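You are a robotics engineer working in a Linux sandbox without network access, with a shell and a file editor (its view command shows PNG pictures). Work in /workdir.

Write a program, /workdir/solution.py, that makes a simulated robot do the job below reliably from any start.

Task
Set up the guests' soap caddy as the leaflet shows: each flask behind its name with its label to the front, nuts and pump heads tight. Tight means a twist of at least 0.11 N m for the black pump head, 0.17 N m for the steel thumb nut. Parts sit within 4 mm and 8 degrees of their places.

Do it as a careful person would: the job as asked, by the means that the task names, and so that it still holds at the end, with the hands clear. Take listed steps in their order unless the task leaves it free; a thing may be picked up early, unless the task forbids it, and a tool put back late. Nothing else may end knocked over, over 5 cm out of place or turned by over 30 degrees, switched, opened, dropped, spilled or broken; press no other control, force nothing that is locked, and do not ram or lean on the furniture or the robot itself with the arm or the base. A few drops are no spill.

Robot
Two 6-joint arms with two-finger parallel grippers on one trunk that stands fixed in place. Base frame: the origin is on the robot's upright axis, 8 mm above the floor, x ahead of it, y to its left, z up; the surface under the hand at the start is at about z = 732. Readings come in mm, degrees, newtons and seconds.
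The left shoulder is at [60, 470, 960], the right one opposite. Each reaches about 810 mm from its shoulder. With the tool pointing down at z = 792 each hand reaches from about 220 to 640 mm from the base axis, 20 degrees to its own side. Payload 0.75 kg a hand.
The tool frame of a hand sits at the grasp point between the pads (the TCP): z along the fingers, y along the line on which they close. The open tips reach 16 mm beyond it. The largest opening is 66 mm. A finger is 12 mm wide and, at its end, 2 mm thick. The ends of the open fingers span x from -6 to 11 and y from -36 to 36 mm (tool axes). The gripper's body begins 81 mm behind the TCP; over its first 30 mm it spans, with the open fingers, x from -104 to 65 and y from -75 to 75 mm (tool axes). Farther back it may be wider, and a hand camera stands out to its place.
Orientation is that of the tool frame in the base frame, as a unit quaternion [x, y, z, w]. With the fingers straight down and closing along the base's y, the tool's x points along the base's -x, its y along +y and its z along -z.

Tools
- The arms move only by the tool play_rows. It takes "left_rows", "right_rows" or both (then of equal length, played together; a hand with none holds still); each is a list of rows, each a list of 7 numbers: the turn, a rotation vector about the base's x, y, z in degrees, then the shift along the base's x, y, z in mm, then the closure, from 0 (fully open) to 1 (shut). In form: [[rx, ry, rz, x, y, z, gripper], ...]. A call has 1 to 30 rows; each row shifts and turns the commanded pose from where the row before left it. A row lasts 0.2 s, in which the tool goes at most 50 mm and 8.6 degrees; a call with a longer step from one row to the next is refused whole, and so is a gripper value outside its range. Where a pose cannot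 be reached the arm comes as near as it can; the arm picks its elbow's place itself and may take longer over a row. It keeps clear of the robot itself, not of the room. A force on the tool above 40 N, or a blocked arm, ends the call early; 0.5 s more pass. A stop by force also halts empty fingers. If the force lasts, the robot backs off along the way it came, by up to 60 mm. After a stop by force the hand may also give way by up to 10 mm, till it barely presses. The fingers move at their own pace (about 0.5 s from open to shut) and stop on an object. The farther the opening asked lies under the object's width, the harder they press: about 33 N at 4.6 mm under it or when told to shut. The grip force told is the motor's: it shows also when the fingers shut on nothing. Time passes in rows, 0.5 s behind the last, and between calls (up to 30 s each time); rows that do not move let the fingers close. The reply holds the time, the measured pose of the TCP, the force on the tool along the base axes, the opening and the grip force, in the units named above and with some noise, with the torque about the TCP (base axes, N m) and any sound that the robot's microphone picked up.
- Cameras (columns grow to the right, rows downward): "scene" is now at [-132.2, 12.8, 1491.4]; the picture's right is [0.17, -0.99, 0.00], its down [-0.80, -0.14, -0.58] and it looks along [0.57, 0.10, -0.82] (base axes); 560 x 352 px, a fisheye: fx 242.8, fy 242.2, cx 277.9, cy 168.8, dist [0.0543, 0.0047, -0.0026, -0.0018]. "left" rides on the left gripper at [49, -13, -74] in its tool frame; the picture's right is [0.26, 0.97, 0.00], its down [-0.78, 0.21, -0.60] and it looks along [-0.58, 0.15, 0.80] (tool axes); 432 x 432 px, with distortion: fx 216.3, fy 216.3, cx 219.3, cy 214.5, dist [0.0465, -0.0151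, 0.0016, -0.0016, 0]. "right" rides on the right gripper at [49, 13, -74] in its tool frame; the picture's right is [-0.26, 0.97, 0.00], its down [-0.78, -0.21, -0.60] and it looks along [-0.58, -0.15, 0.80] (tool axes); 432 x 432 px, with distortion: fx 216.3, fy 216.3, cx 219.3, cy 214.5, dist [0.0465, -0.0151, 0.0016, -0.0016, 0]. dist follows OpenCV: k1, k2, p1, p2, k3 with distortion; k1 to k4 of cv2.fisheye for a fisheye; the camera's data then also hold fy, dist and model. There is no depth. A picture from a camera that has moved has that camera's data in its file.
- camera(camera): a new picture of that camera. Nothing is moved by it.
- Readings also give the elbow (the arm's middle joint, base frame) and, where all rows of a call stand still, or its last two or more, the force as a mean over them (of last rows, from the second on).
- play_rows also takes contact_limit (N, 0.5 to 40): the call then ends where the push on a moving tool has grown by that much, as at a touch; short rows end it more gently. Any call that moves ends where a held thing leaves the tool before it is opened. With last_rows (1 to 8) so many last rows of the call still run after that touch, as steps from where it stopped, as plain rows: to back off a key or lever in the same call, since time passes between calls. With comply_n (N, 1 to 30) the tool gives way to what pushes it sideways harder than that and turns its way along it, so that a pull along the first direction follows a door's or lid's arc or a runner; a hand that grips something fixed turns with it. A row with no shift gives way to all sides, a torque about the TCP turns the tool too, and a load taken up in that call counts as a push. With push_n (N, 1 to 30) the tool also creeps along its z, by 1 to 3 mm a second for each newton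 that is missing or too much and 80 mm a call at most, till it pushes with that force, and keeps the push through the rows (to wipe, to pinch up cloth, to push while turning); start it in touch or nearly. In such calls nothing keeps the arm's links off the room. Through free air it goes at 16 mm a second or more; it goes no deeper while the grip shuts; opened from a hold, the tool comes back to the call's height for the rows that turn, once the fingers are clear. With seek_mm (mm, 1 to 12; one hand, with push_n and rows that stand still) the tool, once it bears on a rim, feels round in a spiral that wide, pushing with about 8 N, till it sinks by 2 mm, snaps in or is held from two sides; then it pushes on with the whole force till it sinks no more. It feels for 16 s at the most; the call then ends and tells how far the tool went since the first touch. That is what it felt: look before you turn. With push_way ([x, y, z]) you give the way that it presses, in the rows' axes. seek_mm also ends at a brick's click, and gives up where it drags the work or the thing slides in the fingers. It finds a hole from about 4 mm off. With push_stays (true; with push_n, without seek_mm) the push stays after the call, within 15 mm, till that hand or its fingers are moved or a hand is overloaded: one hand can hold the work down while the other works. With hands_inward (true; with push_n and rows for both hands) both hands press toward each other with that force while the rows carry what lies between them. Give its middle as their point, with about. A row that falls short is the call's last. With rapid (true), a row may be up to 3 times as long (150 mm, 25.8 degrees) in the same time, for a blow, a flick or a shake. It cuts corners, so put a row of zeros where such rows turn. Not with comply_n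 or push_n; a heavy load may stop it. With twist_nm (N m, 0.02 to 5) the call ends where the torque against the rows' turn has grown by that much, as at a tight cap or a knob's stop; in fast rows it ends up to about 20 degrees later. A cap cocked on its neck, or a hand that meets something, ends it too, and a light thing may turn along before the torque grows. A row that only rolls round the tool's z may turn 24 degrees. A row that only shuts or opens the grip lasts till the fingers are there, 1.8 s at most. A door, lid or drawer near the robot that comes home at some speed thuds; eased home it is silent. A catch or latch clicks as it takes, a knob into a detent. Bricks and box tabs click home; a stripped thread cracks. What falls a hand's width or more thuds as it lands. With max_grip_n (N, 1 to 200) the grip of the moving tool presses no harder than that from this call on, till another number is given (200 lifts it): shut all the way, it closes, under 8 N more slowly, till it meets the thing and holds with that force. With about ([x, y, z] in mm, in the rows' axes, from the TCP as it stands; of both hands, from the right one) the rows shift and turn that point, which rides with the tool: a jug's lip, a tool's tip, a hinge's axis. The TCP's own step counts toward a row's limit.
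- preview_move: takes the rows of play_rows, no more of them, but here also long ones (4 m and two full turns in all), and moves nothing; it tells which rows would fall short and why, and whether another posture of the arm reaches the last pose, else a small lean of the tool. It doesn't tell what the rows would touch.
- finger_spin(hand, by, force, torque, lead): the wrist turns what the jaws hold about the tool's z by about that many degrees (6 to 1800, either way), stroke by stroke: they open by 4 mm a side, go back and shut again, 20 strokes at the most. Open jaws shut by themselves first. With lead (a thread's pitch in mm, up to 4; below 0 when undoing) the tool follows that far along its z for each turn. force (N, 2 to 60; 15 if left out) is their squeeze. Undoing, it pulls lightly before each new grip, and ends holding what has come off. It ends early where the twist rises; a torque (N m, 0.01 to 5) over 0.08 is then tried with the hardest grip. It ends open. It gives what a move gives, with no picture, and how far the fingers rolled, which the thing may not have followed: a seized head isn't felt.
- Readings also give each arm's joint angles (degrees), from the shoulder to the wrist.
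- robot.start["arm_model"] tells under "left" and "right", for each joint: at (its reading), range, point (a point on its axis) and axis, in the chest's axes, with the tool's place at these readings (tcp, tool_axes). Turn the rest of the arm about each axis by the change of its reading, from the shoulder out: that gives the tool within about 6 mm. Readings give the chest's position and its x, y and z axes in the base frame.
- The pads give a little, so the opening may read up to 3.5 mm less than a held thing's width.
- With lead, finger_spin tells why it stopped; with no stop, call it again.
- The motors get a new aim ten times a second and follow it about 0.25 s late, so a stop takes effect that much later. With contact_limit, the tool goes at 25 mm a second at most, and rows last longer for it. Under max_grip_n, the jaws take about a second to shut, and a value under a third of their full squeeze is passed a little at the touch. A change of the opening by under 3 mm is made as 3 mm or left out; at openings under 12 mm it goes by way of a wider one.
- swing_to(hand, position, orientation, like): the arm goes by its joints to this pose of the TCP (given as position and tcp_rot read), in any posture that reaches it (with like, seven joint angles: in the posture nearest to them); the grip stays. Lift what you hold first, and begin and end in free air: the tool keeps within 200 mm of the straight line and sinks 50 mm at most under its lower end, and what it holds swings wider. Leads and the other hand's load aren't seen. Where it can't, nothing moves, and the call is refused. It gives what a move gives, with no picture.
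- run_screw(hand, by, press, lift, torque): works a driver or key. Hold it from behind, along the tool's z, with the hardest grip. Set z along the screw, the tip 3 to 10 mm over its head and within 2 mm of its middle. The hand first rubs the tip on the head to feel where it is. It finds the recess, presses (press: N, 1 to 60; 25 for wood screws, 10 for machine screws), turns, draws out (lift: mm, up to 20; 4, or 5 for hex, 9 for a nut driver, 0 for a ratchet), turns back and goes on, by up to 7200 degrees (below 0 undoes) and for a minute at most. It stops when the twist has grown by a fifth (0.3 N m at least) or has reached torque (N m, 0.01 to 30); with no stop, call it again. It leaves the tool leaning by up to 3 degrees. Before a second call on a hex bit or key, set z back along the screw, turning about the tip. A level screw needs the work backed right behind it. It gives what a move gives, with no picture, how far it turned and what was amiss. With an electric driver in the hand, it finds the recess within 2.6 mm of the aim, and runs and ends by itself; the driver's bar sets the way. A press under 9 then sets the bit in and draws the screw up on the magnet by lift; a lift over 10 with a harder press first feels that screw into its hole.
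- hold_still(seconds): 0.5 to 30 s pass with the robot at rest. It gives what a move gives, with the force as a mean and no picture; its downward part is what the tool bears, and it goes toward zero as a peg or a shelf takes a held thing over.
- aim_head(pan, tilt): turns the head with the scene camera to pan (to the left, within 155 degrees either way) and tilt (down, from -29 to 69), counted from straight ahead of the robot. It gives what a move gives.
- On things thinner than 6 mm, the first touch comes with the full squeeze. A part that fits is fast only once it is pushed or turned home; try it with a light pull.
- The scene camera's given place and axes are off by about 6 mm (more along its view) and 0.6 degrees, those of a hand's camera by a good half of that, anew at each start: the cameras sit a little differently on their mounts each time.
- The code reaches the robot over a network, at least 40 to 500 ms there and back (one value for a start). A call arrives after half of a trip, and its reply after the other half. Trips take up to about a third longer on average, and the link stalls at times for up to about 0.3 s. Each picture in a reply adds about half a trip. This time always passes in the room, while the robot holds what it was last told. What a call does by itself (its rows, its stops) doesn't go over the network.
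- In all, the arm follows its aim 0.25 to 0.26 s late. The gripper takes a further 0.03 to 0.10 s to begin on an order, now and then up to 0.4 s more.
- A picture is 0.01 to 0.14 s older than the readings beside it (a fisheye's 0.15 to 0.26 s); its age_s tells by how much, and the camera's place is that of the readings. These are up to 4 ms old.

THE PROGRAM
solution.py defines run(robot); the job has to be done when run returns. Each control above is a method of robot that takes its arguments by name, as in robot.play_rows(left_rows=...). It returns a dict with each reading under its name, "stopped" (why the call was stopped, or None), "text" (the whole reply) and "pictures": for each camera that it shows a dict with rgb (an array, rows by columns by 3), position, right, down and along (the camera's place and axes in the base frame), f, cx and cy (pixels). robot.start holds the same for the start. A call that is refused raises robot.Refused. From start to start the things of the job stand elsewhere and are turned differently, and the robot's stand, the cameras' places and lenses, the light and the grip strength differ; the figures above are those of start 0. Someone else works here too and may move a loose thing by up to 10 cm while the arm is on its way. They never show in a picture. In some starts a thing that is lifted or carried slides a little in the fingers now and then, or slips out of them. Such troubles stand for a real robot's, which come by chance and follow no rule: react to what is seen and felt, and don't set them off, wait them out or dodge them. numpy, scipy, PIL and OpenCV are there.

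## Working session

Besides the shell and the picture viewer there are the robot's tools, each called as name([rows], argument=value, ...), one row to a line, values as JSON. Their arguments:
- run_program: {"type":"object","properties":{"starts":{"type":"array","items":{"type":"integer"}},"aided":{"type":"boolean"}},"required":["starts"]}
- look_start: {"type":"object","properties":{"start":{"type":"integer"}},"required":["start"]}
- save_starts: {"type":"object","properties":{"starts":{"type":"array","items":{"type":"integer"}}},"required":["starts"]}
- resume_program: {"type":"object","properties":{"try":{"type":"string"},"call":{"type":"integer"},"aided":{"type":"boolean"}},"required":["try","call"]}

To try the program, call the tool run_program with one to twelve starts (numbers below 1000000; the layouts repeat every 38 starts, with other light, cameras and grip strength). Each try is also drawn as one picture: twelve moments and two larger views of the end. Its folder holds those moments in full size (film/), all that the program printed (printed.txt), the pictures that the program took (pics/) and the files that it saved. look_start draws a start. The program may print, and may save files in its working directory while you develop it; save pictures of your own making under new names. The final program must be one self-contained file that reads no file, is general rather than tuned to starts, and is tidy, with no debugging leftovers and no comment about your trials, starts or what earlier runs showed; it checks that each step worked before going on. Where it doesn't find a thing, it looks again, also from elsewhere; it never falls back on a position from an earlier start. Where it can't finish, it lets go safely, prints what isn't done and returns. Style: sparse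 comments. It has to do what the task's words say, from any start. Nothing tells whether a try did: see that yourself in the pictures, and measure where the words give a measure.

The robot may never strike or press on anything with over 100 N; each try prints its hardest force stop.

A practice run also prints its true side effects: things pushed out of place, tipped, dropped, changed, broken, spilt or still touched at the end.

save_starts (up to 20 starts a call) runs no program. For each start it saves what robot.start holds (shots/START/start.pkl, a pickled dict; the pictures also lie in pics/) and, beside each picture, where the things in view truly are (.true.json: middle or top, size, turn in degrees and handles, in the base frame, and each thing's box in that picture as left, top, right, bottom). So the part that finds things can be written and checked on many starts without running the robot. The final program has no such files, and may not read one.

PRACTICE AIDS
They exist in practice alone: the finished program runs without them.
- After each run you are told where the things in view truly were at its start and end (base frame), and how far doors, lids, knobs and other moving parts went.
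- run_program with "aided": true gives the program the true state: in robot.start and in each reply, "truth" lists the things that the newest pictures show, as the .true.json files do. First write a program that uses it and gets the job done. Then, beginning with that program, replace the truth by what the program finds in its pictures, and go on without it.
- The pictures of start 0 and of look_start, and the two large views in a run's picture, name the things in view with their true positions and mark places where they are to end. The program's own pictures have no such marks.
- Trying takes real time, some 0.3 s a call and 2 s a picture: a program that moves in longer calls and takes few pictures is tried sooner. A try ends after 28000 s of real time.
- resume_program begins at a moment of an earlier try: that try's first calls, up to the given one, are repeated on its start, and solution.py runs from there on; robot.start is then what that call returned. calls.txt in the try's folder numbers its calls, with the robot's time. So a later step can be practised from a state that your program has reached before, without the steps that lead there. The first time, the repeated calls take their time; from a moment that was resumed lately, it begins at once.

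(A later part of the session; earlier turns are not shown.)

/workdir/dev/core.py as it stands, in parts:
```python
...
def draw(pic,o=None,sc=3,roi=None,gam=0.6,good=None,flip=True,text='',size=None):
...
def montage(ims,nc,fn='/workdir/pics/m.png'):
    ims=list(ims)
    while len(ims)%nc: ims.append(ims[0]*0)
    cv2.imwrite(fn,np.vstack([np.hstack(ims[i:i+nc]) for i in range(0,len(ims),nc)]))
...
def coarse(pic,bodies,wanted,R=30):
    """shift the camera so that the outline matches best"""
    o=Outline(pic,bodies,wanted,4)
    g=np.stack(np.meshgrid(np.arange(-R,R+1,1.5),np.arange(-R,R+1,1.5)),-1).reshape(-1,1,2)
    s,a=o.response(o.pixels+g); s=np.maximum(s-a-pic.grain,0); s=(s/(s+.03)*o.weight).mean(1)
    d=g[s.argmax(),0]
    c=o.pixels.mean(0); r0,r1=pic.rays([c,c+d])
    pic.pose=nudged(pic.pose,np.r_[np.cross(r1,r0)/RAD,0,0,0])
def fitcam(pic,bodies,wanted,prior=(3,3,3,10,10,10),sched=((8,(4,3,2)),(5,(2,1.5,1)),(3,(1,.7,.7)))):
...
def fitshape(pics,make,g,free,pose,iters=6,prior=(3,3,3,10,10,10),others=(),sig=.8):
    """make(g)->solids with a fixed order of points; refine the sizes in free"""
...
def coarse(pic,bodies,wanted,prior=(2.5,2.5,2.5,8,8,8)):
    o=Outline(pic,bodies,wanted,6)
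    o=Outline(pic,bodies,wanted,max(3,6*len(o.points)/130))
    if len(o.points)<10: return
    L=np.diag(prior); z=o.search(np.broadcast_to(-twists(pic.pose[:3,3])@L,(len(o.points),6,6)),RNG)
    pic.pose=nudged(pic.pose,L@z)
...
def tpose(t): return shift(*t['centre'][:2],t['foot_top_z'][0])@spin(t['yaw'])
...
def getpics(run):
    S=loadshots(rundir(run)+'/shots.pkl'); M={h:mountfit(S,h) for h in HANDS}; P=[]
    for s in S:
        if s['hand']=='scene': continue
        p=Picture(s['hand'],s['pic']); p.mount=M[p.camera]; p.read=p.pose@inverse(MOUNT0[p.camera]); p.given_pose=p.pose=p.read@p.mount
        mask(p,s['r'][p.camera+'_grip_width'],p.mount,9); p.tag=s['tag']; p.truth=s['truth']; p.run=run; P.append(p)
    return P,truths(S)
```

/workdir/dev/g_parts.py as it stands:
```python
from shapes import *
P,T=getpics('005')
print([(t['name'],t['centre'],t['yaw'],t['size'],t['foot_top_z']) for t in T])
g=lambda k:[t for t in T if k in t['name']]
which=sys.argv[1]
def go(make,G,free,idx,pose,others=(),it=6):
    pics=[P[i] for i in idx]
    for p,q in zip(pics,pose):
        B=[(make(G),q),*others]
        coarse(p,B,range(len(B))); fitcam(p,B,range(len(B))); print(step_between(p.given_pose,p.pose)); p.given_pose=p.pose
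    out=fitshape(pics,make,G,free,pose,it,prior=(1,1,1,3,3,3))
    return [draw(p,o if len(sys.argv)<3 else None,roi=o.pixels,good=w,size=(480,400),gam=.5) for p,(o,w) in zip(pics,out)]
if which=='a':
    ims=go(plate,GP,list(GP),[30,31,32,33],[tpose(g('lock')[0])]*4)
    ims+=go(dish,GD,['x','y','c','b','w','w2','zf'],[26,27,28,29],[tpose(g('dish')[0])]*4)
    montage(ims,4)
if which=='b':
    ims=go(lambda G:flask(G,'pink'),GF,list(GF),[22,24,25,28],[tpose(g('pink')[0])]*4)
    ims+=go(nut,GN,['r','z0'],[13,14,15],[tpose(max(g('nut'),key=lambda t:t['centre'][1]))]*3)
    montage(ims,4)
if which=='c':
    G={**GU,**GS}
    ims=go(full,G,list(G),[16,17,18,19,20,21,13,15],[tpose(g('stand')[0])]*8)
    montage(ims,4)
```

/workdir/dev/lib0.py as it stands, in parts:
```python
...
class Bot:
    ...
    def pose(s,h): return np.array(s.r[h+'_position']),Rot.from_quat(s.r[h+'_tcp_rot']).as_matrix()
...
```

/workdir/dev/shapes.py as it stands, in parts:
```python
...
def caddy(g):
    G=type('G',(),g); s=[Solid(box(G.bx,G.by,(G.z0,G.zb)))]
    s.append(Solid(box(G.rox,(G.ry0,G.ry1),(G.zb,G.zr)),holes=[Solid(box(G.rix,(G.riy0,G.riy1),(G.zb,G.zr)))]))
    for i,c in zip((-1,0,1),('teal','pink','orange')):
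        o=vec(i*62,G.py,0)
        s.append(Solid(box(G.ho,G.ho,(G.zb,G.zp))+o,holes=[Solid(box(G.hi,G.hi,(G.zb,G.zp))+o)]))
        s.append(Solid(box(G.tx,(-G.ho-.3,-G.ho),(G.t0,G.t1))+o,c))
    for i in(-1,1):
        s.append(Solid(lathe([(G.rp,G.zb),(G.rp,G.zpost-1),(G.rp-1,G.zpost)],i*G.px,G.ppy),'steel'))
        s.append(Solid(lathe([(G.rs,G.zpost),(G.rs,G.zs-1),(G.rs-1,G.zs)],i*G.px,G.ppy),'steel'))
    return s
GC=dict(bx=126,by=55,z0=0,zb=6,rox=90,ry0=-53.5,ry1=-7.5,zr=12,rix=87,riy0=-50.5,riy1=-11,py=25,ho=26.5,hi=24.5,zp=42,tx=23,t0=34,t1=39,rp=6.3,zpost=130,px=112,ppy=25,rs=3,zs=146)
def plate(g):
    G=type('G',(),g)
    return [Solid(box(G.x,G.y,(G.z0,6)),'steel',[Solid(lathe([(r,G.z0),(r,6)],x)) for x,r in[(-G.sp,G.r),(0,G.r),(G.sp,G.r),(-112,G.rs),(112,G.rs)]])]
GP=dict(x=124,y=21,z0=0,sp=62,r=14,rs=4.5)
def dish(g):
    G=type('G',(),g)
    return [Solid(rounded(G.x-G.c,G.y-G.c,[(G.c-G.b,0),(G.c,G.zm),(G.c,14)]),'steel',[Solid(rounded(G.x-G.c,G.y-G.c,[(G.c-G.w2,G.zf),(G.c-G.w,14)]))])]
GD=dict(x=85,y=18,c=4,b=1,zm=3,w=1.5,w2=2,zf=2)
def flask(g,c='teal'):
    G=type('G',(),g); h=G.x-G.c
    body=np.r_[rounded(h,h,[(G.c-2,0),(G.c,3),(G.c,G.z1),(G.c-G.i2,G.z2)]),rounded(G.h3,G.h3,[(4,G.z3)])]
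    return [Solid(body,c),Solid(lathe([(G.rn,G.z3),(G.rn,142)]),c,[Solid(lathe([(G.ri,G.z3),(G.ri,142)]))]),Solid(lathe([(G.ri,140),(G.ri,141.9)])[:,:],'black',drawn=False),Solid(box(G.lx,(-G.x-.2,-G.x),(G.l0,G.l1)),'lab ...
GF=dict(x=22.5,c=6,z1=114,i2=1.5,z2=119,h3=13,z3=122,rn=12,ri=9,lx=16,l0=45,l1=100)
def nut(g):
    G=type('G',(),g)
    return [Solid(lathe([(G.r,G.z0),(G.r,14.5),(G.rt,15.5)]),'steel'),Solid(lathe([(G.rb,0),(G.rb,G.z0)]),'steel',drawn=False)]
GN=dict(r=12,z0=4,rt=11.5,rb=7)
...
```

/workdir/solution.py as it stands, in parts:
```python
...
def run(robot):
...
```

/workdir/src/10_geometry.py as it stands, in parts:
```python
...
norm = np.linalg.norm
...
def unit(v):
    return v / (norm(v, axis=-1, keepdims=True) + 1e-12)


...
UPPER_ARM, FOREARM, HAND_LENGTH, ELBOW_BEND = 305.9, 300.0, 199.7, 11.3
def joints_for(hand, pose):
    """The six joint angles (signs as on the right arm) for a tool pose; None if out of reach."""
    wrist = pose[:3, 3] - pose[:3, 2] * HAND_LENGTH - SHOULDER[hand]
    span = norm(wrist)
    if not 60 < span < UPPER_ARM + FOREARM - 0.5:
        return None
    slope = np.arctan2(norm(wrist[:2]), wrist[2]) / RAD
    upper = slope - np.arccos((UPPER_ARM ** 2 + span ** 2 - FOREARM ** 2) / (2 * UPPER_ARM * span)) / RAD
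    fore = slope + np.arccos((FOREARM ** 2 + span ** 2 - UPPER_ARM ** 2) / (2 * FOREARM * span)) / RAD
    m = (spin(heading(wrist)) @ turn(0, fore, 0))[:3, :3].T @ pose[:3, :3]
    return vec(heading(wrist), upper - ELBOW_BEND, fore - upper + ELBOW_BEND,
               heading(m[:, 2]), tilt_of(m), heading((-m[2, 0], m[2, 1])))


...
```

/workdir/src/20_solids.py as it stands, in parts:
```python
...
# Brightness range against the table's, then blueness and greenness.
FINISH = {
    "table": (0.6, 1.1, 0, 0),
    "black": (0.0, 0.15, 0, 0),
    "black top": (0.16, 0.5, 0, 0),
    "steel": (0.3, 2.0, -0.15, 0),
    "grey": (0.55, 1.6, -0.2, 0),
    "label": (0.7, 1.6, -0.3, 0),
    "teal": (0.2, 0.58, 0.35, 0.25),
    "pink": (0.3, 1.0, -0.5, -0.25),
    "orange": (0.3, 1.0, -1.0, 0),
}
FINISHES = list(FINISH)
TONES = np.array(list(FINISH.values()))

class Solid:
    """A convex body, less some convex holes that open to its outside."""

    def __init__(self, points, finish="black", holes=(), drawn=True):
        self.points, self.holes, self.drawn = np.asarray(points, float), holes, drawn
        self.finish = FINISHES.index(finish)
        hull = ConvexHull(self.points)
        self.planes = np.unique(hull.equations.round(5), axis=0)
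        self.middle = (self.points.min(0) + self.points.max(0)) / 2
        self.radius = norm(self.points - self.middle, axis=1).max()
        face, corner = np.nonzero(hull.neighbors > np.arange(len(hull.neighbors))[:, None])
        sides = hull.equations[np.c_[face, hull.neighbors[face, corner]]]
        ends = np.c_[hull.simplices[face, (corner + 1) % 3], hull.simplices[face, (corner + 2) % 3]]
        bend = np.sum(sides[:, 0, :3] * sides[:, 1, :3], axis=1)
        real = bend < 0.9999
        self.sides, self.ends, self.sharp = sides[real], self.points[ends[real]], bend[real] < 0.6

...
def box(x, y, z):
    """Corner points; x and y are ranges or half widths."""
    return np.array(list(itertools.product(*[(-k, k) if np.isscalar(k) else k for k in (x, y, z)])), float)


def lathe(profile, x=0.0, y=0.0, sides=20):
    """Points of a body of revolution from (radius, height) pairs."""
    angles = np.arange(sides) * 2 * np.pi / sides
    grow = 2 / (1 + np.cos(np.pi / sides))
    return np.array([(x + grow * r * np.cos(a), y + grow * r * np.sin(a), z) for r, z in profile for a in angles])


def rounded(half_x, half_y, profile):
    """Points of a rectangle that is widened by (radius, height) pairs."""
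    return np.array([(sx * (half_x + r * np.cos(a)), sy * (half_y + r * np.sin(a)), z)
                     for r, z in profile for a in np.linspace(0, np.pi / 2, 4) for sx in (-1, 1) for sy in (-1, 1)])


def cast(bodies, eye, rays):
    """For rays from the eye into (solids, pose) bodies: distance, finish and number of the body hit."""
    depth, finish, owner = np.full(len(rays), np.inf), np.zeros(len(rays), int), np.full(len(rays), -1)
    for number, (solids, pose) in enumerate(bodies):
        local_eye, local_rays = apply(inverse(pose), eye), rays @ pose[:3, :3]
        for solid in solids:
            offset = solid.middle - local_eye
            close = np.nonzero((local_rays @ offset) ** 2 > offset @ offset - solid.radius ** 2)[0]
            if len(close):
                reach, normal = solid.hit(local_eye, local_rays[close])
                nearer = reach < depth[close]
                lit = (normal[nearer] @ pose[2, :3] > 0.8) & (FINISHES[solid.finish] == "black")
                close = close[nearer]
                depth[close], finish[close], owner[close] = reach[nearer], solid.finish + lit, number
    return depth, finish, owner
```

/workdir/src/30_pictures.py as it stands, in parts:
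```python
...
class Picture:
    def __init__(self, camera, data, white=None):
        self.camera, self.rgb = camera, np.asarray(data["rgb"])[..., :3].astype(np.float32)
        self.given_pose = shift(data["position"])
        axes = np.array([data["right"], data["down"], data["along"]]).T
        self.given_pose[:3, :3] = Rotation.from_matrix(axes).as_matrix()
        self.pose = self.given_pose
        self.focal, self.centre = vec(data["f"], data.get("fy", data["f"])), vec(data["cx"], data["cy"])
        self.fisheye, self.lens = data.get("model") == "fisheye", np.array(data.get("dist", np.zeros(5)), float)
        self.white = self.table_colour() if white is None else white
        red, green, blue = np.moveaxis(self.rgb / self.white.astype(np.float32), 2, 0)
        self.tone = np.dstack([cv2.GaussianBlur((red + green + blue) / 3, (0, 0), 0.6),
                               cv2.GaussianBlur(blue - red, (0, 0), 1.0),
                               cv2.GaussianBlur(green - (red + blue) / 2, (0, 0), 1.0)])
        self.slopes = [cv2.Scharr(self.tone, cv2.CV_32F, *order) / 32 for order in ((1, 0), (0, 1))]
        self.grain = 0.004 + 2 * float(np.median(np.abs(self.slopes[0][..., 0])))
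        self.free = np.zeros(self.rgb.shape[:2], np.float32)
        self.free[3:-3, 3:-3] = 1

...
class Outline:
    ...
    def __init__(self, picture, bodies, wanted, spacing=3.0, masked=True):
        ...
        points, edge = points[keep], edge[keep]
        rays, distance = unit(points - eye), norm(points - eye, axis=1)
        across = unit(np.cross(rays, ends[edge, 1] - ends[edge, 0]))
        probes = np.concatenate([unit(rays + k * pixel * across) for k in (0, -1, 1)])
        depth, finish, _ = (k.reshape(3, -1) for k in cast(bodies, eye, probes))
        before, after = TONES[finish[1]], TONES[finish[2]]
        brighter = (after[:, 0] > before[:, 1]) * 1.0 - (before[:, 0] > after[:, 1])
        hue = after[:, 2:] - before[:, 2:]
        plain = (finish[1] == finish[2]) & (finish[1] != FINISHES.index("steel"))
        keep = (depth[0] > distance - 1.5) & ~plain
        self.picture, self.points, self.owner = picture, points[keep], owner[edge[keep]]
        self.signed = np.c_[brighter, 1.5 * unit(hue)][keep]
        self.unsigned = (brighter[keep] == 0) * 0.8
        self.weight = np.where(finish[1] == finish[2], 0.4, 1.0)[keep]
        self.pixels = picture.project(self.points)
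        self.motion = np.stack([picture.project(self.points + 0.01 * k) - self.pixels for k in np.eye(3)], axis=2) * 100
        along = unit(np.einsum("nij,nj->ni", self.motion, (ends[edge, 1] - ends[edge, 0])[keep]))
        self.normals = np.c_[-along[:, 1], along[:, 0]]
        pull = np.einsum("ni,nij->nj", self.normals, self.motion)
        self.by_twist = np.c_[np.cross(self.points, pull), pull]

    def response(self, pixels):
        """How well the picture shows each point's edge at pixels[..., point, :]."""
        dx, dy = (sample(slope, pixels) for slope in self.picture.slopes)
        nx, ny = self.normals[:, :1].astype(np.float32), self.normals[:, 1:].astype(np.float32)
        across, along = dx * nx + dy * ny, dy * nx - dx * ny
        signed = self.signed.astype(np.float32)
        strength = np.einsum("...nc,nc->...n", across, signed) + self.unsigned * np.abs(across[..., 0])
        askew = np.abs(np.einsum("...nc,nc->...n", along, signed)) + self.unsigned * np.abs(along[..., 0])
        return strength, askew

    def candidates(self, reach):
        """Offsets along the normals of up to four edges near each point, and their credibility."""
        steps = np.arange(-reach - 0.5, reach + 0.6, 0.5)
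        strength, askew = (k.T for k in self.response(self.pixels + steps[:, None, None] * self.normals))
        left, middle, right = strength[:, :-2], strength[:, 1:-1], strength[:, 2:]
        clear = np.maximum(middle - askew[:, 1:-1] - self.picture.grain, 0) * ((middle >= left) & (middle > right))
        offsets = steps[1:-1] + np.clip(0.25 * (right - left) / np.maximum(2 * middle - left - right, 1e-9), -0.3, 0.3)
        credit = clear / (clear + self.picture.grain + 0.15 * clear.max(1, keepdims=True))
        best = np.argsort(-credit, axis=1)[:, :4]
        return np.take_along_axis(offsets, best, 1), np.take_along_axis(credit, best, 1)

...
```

```bash
cd /workdir/dev && python - <<'E'
p='/workdir/src/10_geometry.py'; s=open(p).read()
s=s.replace('''for a tool pose; None if out of reach."""''','''for a tool pose, or the nearest to it."""''')
s=s.replace('''    span = norm(wrist)
    if not 60 < span < UPPER_ARM + FOREARM - 0.5:
        return None
''','''    span = min(max(norm(wrist), 60), UPPER_ARM + FOREARM - 0.1)
''')
open(p,'w').write(s)
E
timeout 300 python t3.py
```

```text
w [0.56 0.82 0.53 2.19 1.96 2.45]
wt [0.38 0.54 0.52 1.66 1.59 2.37]
wT [0.49 0.54 0.47 1.64 1.44 2.32]
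j [0.46 0.59 0.15 1.47 1.61 2.05]
jt [0.42 0.57 0.16 1.8  1.35 1.85]
jb [0.23 0.38 0.16 0.84 0.77 1.23]
jbt [0.21 0.29 0.14 0.88 0.55 1.23]
jbT [0.22 0.32 0.14 1.02 0.59 1.22]
008_start9 left [ 0.4  -0.36 -0.29 -1.62 -0.17  0.32 -0.06  0.97  0.19 -0.25  0.53  0.3   0.32  0.02  0.11 -0.48  0.17 -0.08  0.    0.05  0.23  0.24 -0.04 -0.  ]
008_start9 right [-0.3  -0.23 -0.05  1.32  0.33  0.59  0.48  0.88 -0.14  0.83 -0.81 -0.4  -0.23 -0.11  0.2   0.29  0.01 -0.33  0.    0.13 -0.   -0.11  0.19 -0.  ]
008_start33 left [ 0.4  -0.12  0.29 -1.44  0.78 -1.76  0.29 -0.43  0.19  1.31  0.27 -0.17  0.25  0.1  -0.59 -0.82  0.79  0.28  0.    0.05 -0.01  0.09 -0.26 -0.  ]
008_start33 right [-0.99 -0.33  0.16  3.73 -0.91 -0.4   0.44  0.34 -0.46 -0.9  -1.45 -0.78 -0.43 -0.01 -0.13 -0.64  0.06  0.13  0.    0.05 -0.02  0.16 -0.24  0.  ]
008_start17 left [-0.27  0.17 -0.14  0.56 -0.8  -0.37  0.59 -0.65 -0.13 -0.86 -0.02 -0.69  0.35 -0.13 -0.12 -0.07 -0.04  0.04  0.   -0.07  0.02  0.14 -0.11 -0.  ]
jbtg [0.22 0.29 0.14 0.87 0.55 1.28]
wtl [0.35 0.41 0.35 1.51 1.47 1.62]
jbwt [0.24 0.29 0.15 0.92 0.68 1.12]
jbwtg [0.25 0.3  0.14 0.91 0.63 1.14]
jbwtgl [0.23 0.36 0.12 0.89 0.65 1.19]
```

```bash
cd /workdir/dev && python - <<'E'
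p='/workdir/src/20_solids.py'; s=open(p).read()
a=s.index('FINISH = {'); b=s.index('FINISHES = ')
s=s[:a]+'''FINISH = {
    "table": (0.6, 1.1, 0, 0),
    "black": (0.0, 0.15, 0, 0),
    "black top": (0.16, 0.5, 0, 0),
    "steel": (0.3, 2.0, -0.2, 0),
    "post": (0.2, 0.59, 0, 0),
    "grey": (0.55, 1.6, -0.2, 0),
    "label": (0.7, 1.6, -0.3, 0),
    "teal": (0.1, 0.58, 0.5, 0.35),
    "pink": (0.3, 1.0, -0.5, -0.25),
    "orange": (0.3, 1.0, -1.0, 0),
}
'''+s[b:]
s=s.replace('''    def __init__(self, points, finish="black", holes=(), drawn=True):
''','''    def __init__(self, points, finish="black", holes=(), drawn=True, top=None):
''').replace('''        self.finish = FINISHES.index(finish)
''','''        self.finish, self.top = FINISHES.index(finish), FINISHES.index(top or finish)
''').replace('''                lit = (normal[nearer] @ pose[2, :3] > 0.8) & (FINISHES[solid.finish] == "black")
                close = close[nearer]
                depth[close], finish[close], owner[close] = reach[nearer], solid.finish + lit, number
''','''                close = close[nearer]
                depth[close], owner[close] = reach[nearer], number
                finish[close] = np.where(normal[nearer] @ pose[2, :3] > 0.8, solid.top, solid.finish)
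''')
open(p,'w').write(s)
p='/workdir/src/30_pictures.py'; s=open(p).read()
a=s.index('        self.tone = np.dstack'); b=s.index('        self.slopes =')
s=s[:a]+'''        light = (red + green + blue) / 3
        hues = cv2.GaussianBlur(np.dstack([blue - red, green - (red + blue) / 2, light + 0.3]), (0, 0), 0.9)
        self.tone = np.dstack([cv2.GaussianBlur(light, (0, 0), 0.6), hues[..., :2] / hues[..., 2:]])
'''+s[b:]
s=s.replace('''        plain = (finish[1] == finish[2]) & (finish[1] != FINISHES.index("steel"))
        keep = (depth[0] > distance - 1.5) & ~plain
''','''        keep = (depth[0] > distance - 1.5) & (finish[1] != finish[2])
''').replace('''        self.signed = np.c_[brighter, 1.5 * unit(hue)][keep]
        self.unsigned = (brighter[keep] == 0) * 0.8
        self.weight = np.where(finish[1] == finish[2], 0.4, 1.0)[keep]
''','''        self.contrast = np.c_[brighter, 1.5 * unit(hue)][keep].astype(np.float32)
        self.weight = np.ones(keep.sum())
''')
a=s.index('        signed = self.signed.astype'); b=s.index('    def candidates')
s=s[:a]+'''        strength, askew = (np.einsum("...nc,nc->...n", k, self.contrast) for k in (across, along))
        either_way = np.clip(np.abs(across[..., 0]) - np.abs(along[..., 0]), 0, np.maximum(1.5 * strength, 0))
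        return strength + either_way * (self.contrast[:, 0] == 0), np.abs(askew)

'''+s[b:]
open(p,'w').write(s)
p='shapes.py'; s=open(p).read()
s=s.replace("s=[Solid(box(G.bx,G.by,(G.z0,G.zb)))]","s=[Solid(box(G.bx,G.by,(G.z0,G.zb)),top='black top')]").replace("(G.zb,G.zr)),holes","(G.zb,G.zr)),top='black top',holes").replace("(G.zb,G.zp))+o,holes","(G.zb,G.zp))+o,top='black top',holes")
s=s.replace("i*G.px,G.ppy),'steel'))","i*G.px,G.ppy),'post',top='steel'))")
s=s.replace("(G.z0,6)),'steel',[","(G.z0,6)),'table',top='steel',holes=[")
s=s.replace("""[(G.c-G.b,0),(G.c,G.zm),(G.c,14)]),'steel',[Solid(rounded(G.x-G.c,G.y-G.c,[(G.c-G.w2,G.zf),(G.c-G.w,14)]))])]""","""[(G.c,0),(G.c,13.5)]),'table',top='steel')]""")
s=s.replace("""lathe([(G.r,G.z0),(G.r,14.5),(G.rt,15.5)]),'steel'),Solid(lathe([(G.rb,0),(G.rb,G.z0)]),'steel',drawn=False)]""","""lathe([(G.r,0),(G.r,15.5)]),'table',top='steel')]""")
open(p,'w').write(s)
s=open('g_parts.py').read().replace("['x','y','c','b','w','w2','zf']","['y','c']").replace("list(GP)","['y','sp','r','rs']").replace("['r','z0']","['r']")
open('g_parts.py','w').write(s)
E
timeout 300 python g_parts.py a | tail -n +2; cp ../pics/m.png ../pics/m1.png; timeout 300 python g_parts.py b| tail -n +2;  python -c "
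import cv2,numpy as np
cv2.imwrite('../pics/m.png',np.vstack([cv2.imread('../pics/m1.png')[400:],cv2.imread('../pics/m.png')]))"
```

```text
[ 1.22  1.88 -0.41  5.74  3.43 -7.61]
[ 0.56  2.04 -0.53  4.91  5.93 -3.52]
[ 0.31 -1.79  0.05 -8.92  5.12  2.71]
[  0.79  -3.5   -0.51 -14.17   3.4    5.94]
{'y': (21.09, 0.07), 'sp': (59.65, 0.2), 'r': (12.63, 0.07), 'rs': (3.43, 0.25)}
[ 1.42  0.76 -1.56 14.67 -7.25  4.35]
[-1.3  -1.44 -2.13  5.02  8.77 -4.57]
[ 0.6  -1.82 -3.11 -3.54 -2.89 -1.32]
[-0.32 -1.31 -3.09 -5.45  2.5  -2.6 ]
{'y': (17.93, 0.05), 'c': (4.9, 0.4)}
[ 2.67 -2.55 -1.89 -4.62 -1.38  3.23]
[ 1.96 -2.61 -2.5  -4.52 -1.34  0.82]
[  1.63  -5.46  -4.08 -14.09  -3.8  -11.48]
[  3.12  -3.64  -3.02  -8.86 -12.65 -13.08]
{'x': (22.53, 0.14), 'c': (8.09, 0.46), 'z1': (111.98, 0.65), 'i2': (1.34, 0.59), 'z2': (115.22, 0.76), 'h3': (7.58, 1.43), 'z3': (122.49, 1.23), 'rn': (11.78, 0.13), 'ri': (9.05, 0.13), 'lx': (17.57, 0.12), 'l0': (43.92, 0.5), 'l1': (100.2, 0.29)}
[-0.44 -0.4   0.59 -8.08  5.2  18.58]
[-0.8  -0.83  0.3  -6.8   4.2  12.93]
[-0.1   1.55  0.03  2.16 -0.47  4.96]
{'r': (11.92, 0.16)}
```

View /workdir/pics/m.png

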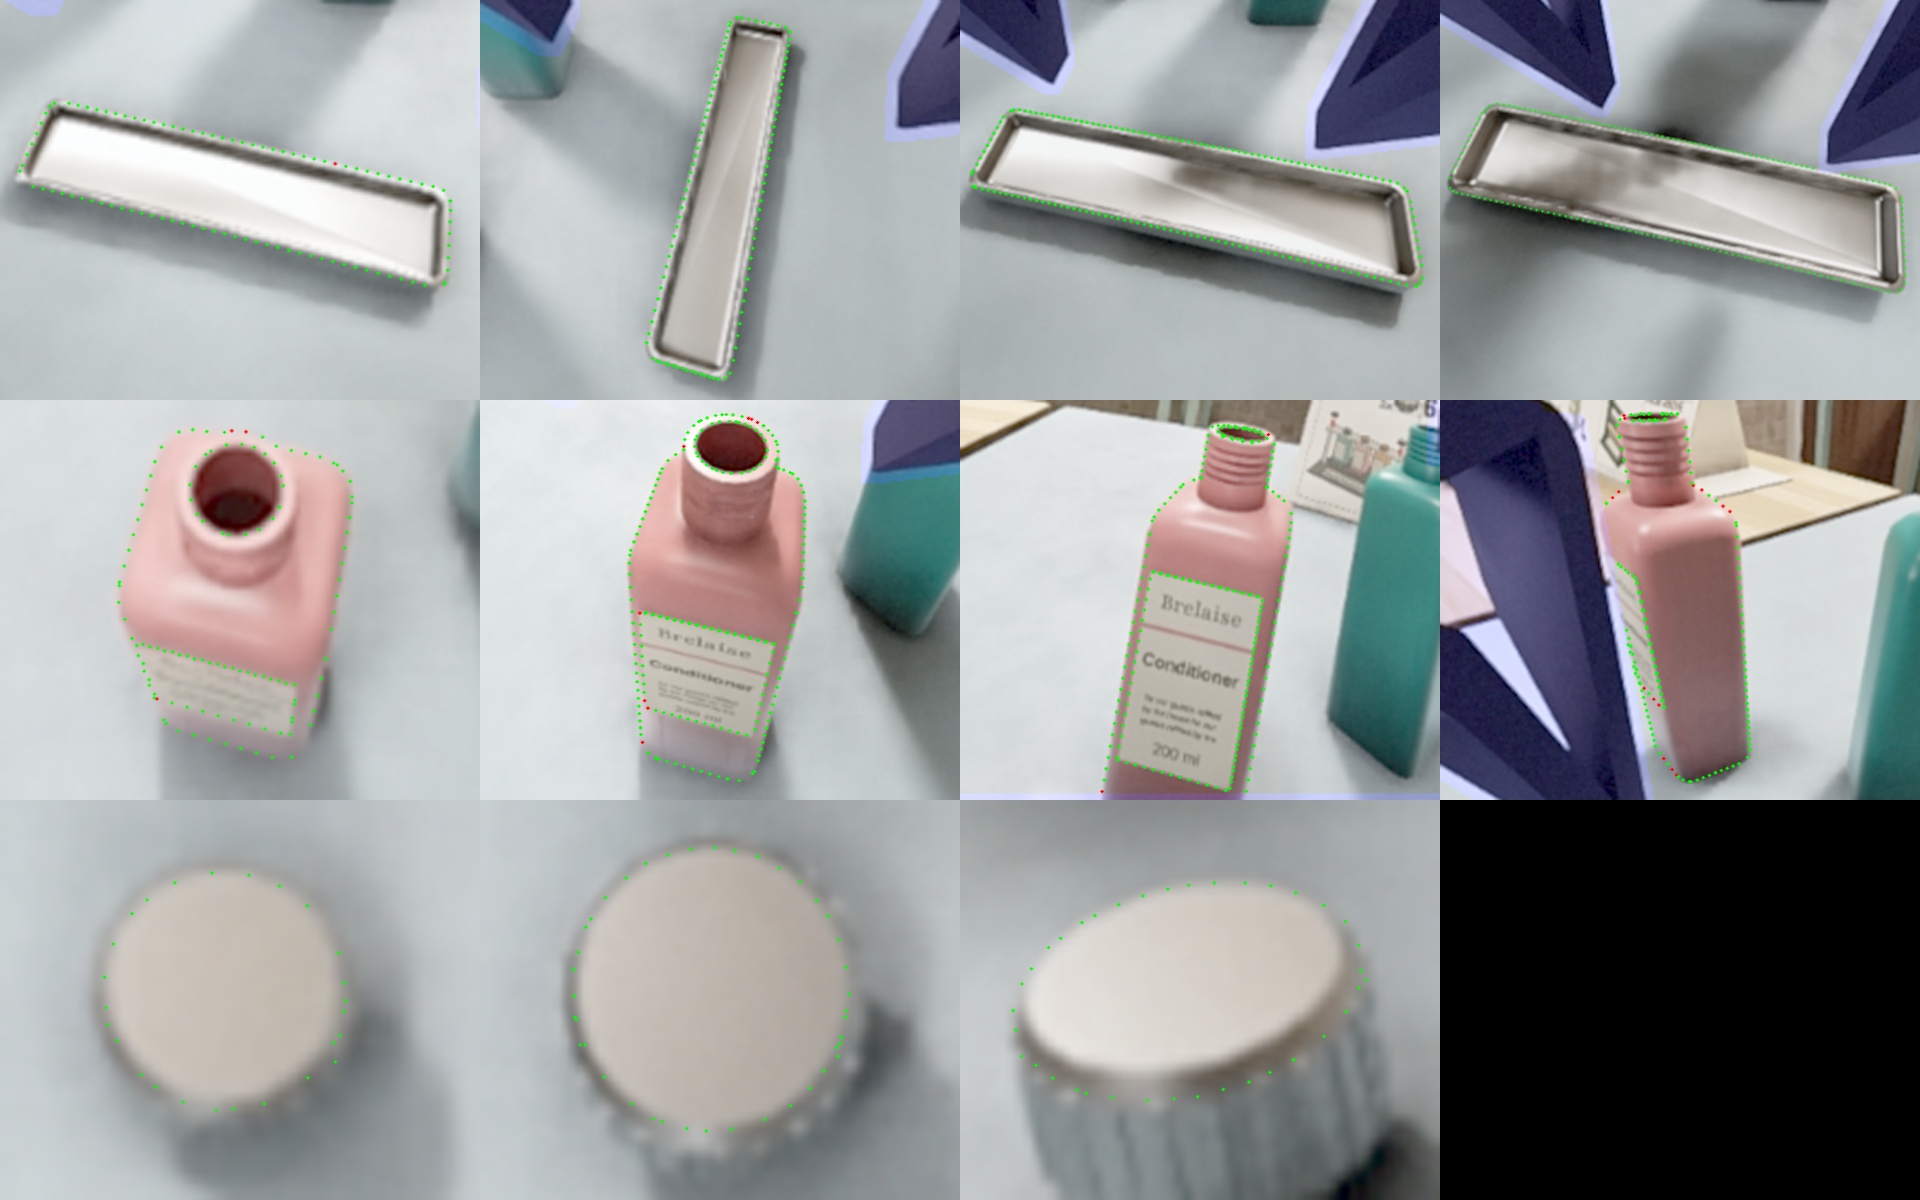

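```bash
cd /workdir/dev && timeout 300 python g_parts.py c| tail -n +2;  python -c "
import cv2,numpy as np
cv2.imwrite('../pics/m.png',np.vstack([cv2.imread('../pics/m1.png')[:400],cv2.imread('../pics/m.png')]))"
```

```text
[ 1.08  0.11 -0.1  -0.74 -2.81 -0.53]
[ 0.96  0.16 -0.3  -0.54 -2.11 -1.09]
[ 1.05  0.12 -0.65  0.09 -1.   -0.14]
[ 1.02  0.18 -0.73  1.5  -1.64 -0.18]
[ 0.68 -0.27 -1.08 -1.17  0.24  2.22]
[ 1.21 -0.24 -0.31  1.22 -1.4  -1.52]
[ 1.21  0.19 -0.57 -0.08 -2.27 -0.72]
[ 0.9  -0.78 -0.59  0.31 -2.57 -4.49]
{'r': (15.84, 0.06), 'z1': (14.19, 1.83), 'r2': (15.9, 0.07), 'z2': (14.14, 0.19), 'r3': (4.47, 1.2), 'z3': (24.39, 1.03), 'rs': (3.55, 0.11), 'h0': (37.28, 0.16), 'rh': (10.38, 0.07), 'h1': (47.6, 0.18), 'nw': (2.78, 0.1), 'n0': (41.33, 0.69), 'n1': (44.07, 0.49), 'ny': (-23.52, 0.38), 'n2': (40.96, 0.31), 'n3': (43.59, 0.24), 'nw2': (2.42, 0.12), 'ey': (-29.5, 0.13), 'ez': (40.08, 0.24), 'fy': (-26.89, 0.35), 'fz': (37.16, 0.25), 'rt': (2.1, 0.06), 'zt': (-98.0, 1.83), 'bx': (94.82, 0.25), 'by': (40.16, 0.13), 'zb': (2.39, 0.37), 'tx': (89.94, 0.17), 'ty': (15.49, 0.08), 'tz': (103.61, 0.31), 'top': (111.78, 0.3), 'l0': (84.07, 0.16), 'l1': (92.44, 0.26), 'ly': (14.1, 0.21)}
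```

View /workdir/pics/m.png

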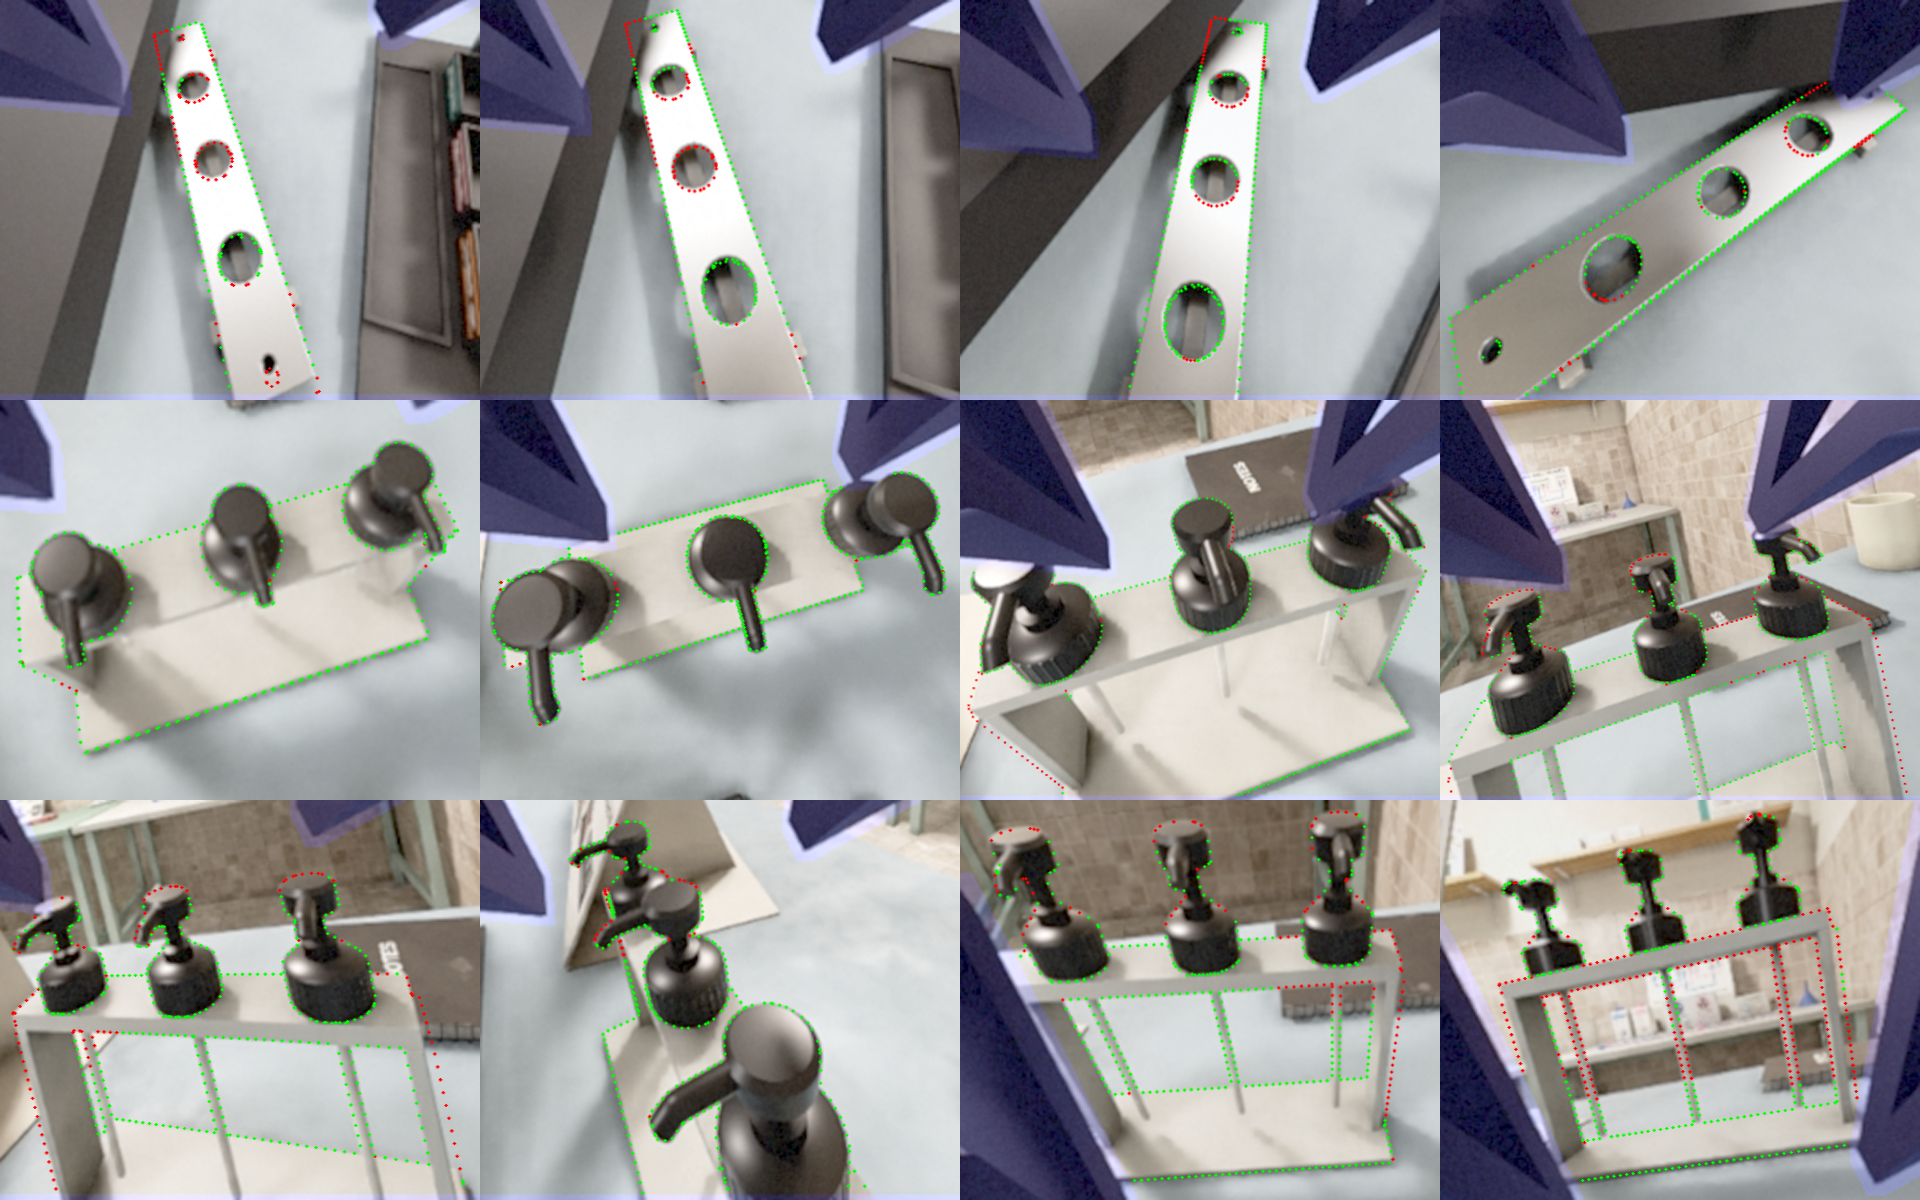

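```bash
cd /workdir/dev && python - <<'E'
p='/workdir/src/20_solids.py'; s=open(p).read()
s=s.replace('''    "post": (''','''    "silver": (0.3, 2.0, -0.2, 0),
    "post": (''')
open(p,'w').write(s)
p='/workdir/src/30_pictures.py'; s=open(p).read()
s=s.replace('''        self.weight = np.ones(keep.sum())
''','''        self.shiny = np.isin(finish[1:], [FINISHES.index("silver"), FINISHES.index("post")]).any(0)[keep]
        self.weight = np.ones(keep.sum())
''')
s=s.replace('''        either_way = np.clip(np.abs(across[..., 0]) - np.abs(along[..., 0]), 0, np.maximum(1.5 * strength, 0))
        return strength + either_way * (self.contrast[:, 0] == 0), np.abs(askew)
''','''        strength = np.maximum(strength, 0)
        either_way = np.clip(np.abs(across[..., 0]) - np.abs(along[..., 0]), 0, 1.5 * strength + self.shiny)
        return strength + either_way * (self.contrast[:, 0] == 0), np.abs(askew)
''')
open(p,'w').write(s)
p='shapes.py'; s=open(p).read()
s=s.replace("(G.z0,6)),'table',top='steel',","(G.z0,6)),'table',top='silver',").replace("'post',top='steel'","'post',top='silver'")
s=s.replace("Solid(lathe([(G.rs,G.zpost),(G.rs,G.zs-1),(G.rs-1,G.zs)],i*G.px,G.ppy),'post',top='silver')","Solid(lathe([(G.rs,G.zpost),(G.rs,G.zs)],i*G.px,G.ppy),'post',top='silver')").replace("(G.rp,G.zpost-1),(G.rp-1,G.zpost)","(G.rp,G.zpost)")
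s=s.replace("t0=34,t1=39","t0=33,t1=40").replace("zp=42","zp=43").replace("ho=26.5,hi=24.5","ho=26.5,hi=24")
open(p,'w').write(s)
E
cat > g_caddy2.py <<'E'
from shapes import *
ALL=[]
for run in['005','008_start9','008_start33','008_start17','008_start13']:
    P,T=getpics(run); B=[]
    if run=='005': P=P[:9]; T=T[:15]
    for t in T:
        n=t['name']
        if 'bottle' in n: B.insert(0,(caddy(GC),tpose(t)))
        if 'flask' in n: B.append((flask(GF,n.split()[0]),tpose(t)))
    P=[p for p in P if p.tag!='b' and norm(p.pose[:3,3]-B[0][1][:3,3])<360]
    for p in P:
        coarse(p,B,[0]); o,w,d=fitcam(p,B,[0]); p.B=B; p.given_pose=p.pose
    ALL+=P
print(len(ALL))
out=fitshape(ALL,caddy,GC,[k for k in GC if k not in('z0','bx','zb','by')],[p.B[0][1] for p in ALL],6)
ims=[draw(p,o,roi=o.pixels,good=w,size=(640,480),gam=.45) for p,(o,w) in zip(ALL,out)]
montage([ims[i] for i in(0,3,6,10,17,24)],3)
E
timeout 500 python g_caddy2.py;  timeout 300 python - <<'E'
import subprocess,shutil
shutil.copy('/workdir/pics/m.png','/workdir/pics/m1.png')
print(subprocess.run('python g_parts.py a | tail -n +2',shell=True,capture_output=True,text=True).stdout)
E
```

```text
31
{'rox': (90.35, 0.13), 'ry0': (-53.39, 0.06), 'ry1': (-7.99, 0.24), 'zr': (13.26, 0.13), 'rix': (86.33, 0.09), 'riy0': (-51.78, 0.09), 'riy1': (-11.48, 0.07), 'py': (25.22, 0.05), 'ho': (26.58, 0.02), 'hi': (25.0, 0.03), 'zp': (42.35, 0.1), 'tx': (23.88, 0.17), 't0': (34.22, 0.22), 't1': (43.0, 0.16), 'rp': (6.13, 0.03), 'zpost': (126.59, 0.17), 'px': (112.46, 0.07), 'ppy': (25.39, 0.07), 'rs': (2.13, 0.05), 'zs': (143.49, 0.2)}
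[ 0.84  0.69 -0.66  0.28  1.84  1.8 ]
[ 0.22  1.08 -0.96  1.55  4.23  3.35]
[ 0.15  0.52 -0.94 -0.68  3.85  2.78]
[-0.45  2.8  -0.62  7.16  6.16 -2.08]
{'y': (21.13, 0.07), 'sp': (62.02, 0.15), 'r': (13.46, 0.06), 'rs': (3.48, 0.2)}
[ 1.42  0.76 -1.56 14.67 -7.25  4.35]
[-1.3  -1.44 -2.13  5.02  8.76 -4.57]
[ 0.6  -1.82 -3.11 -3.53 -2.89 -1.32]
[-0.32 -1.31 -3.09 -5.45  2.5  -2.6 ]
{'y': (17.91, 0.05), 'c': (4.9, 0.39)}
```

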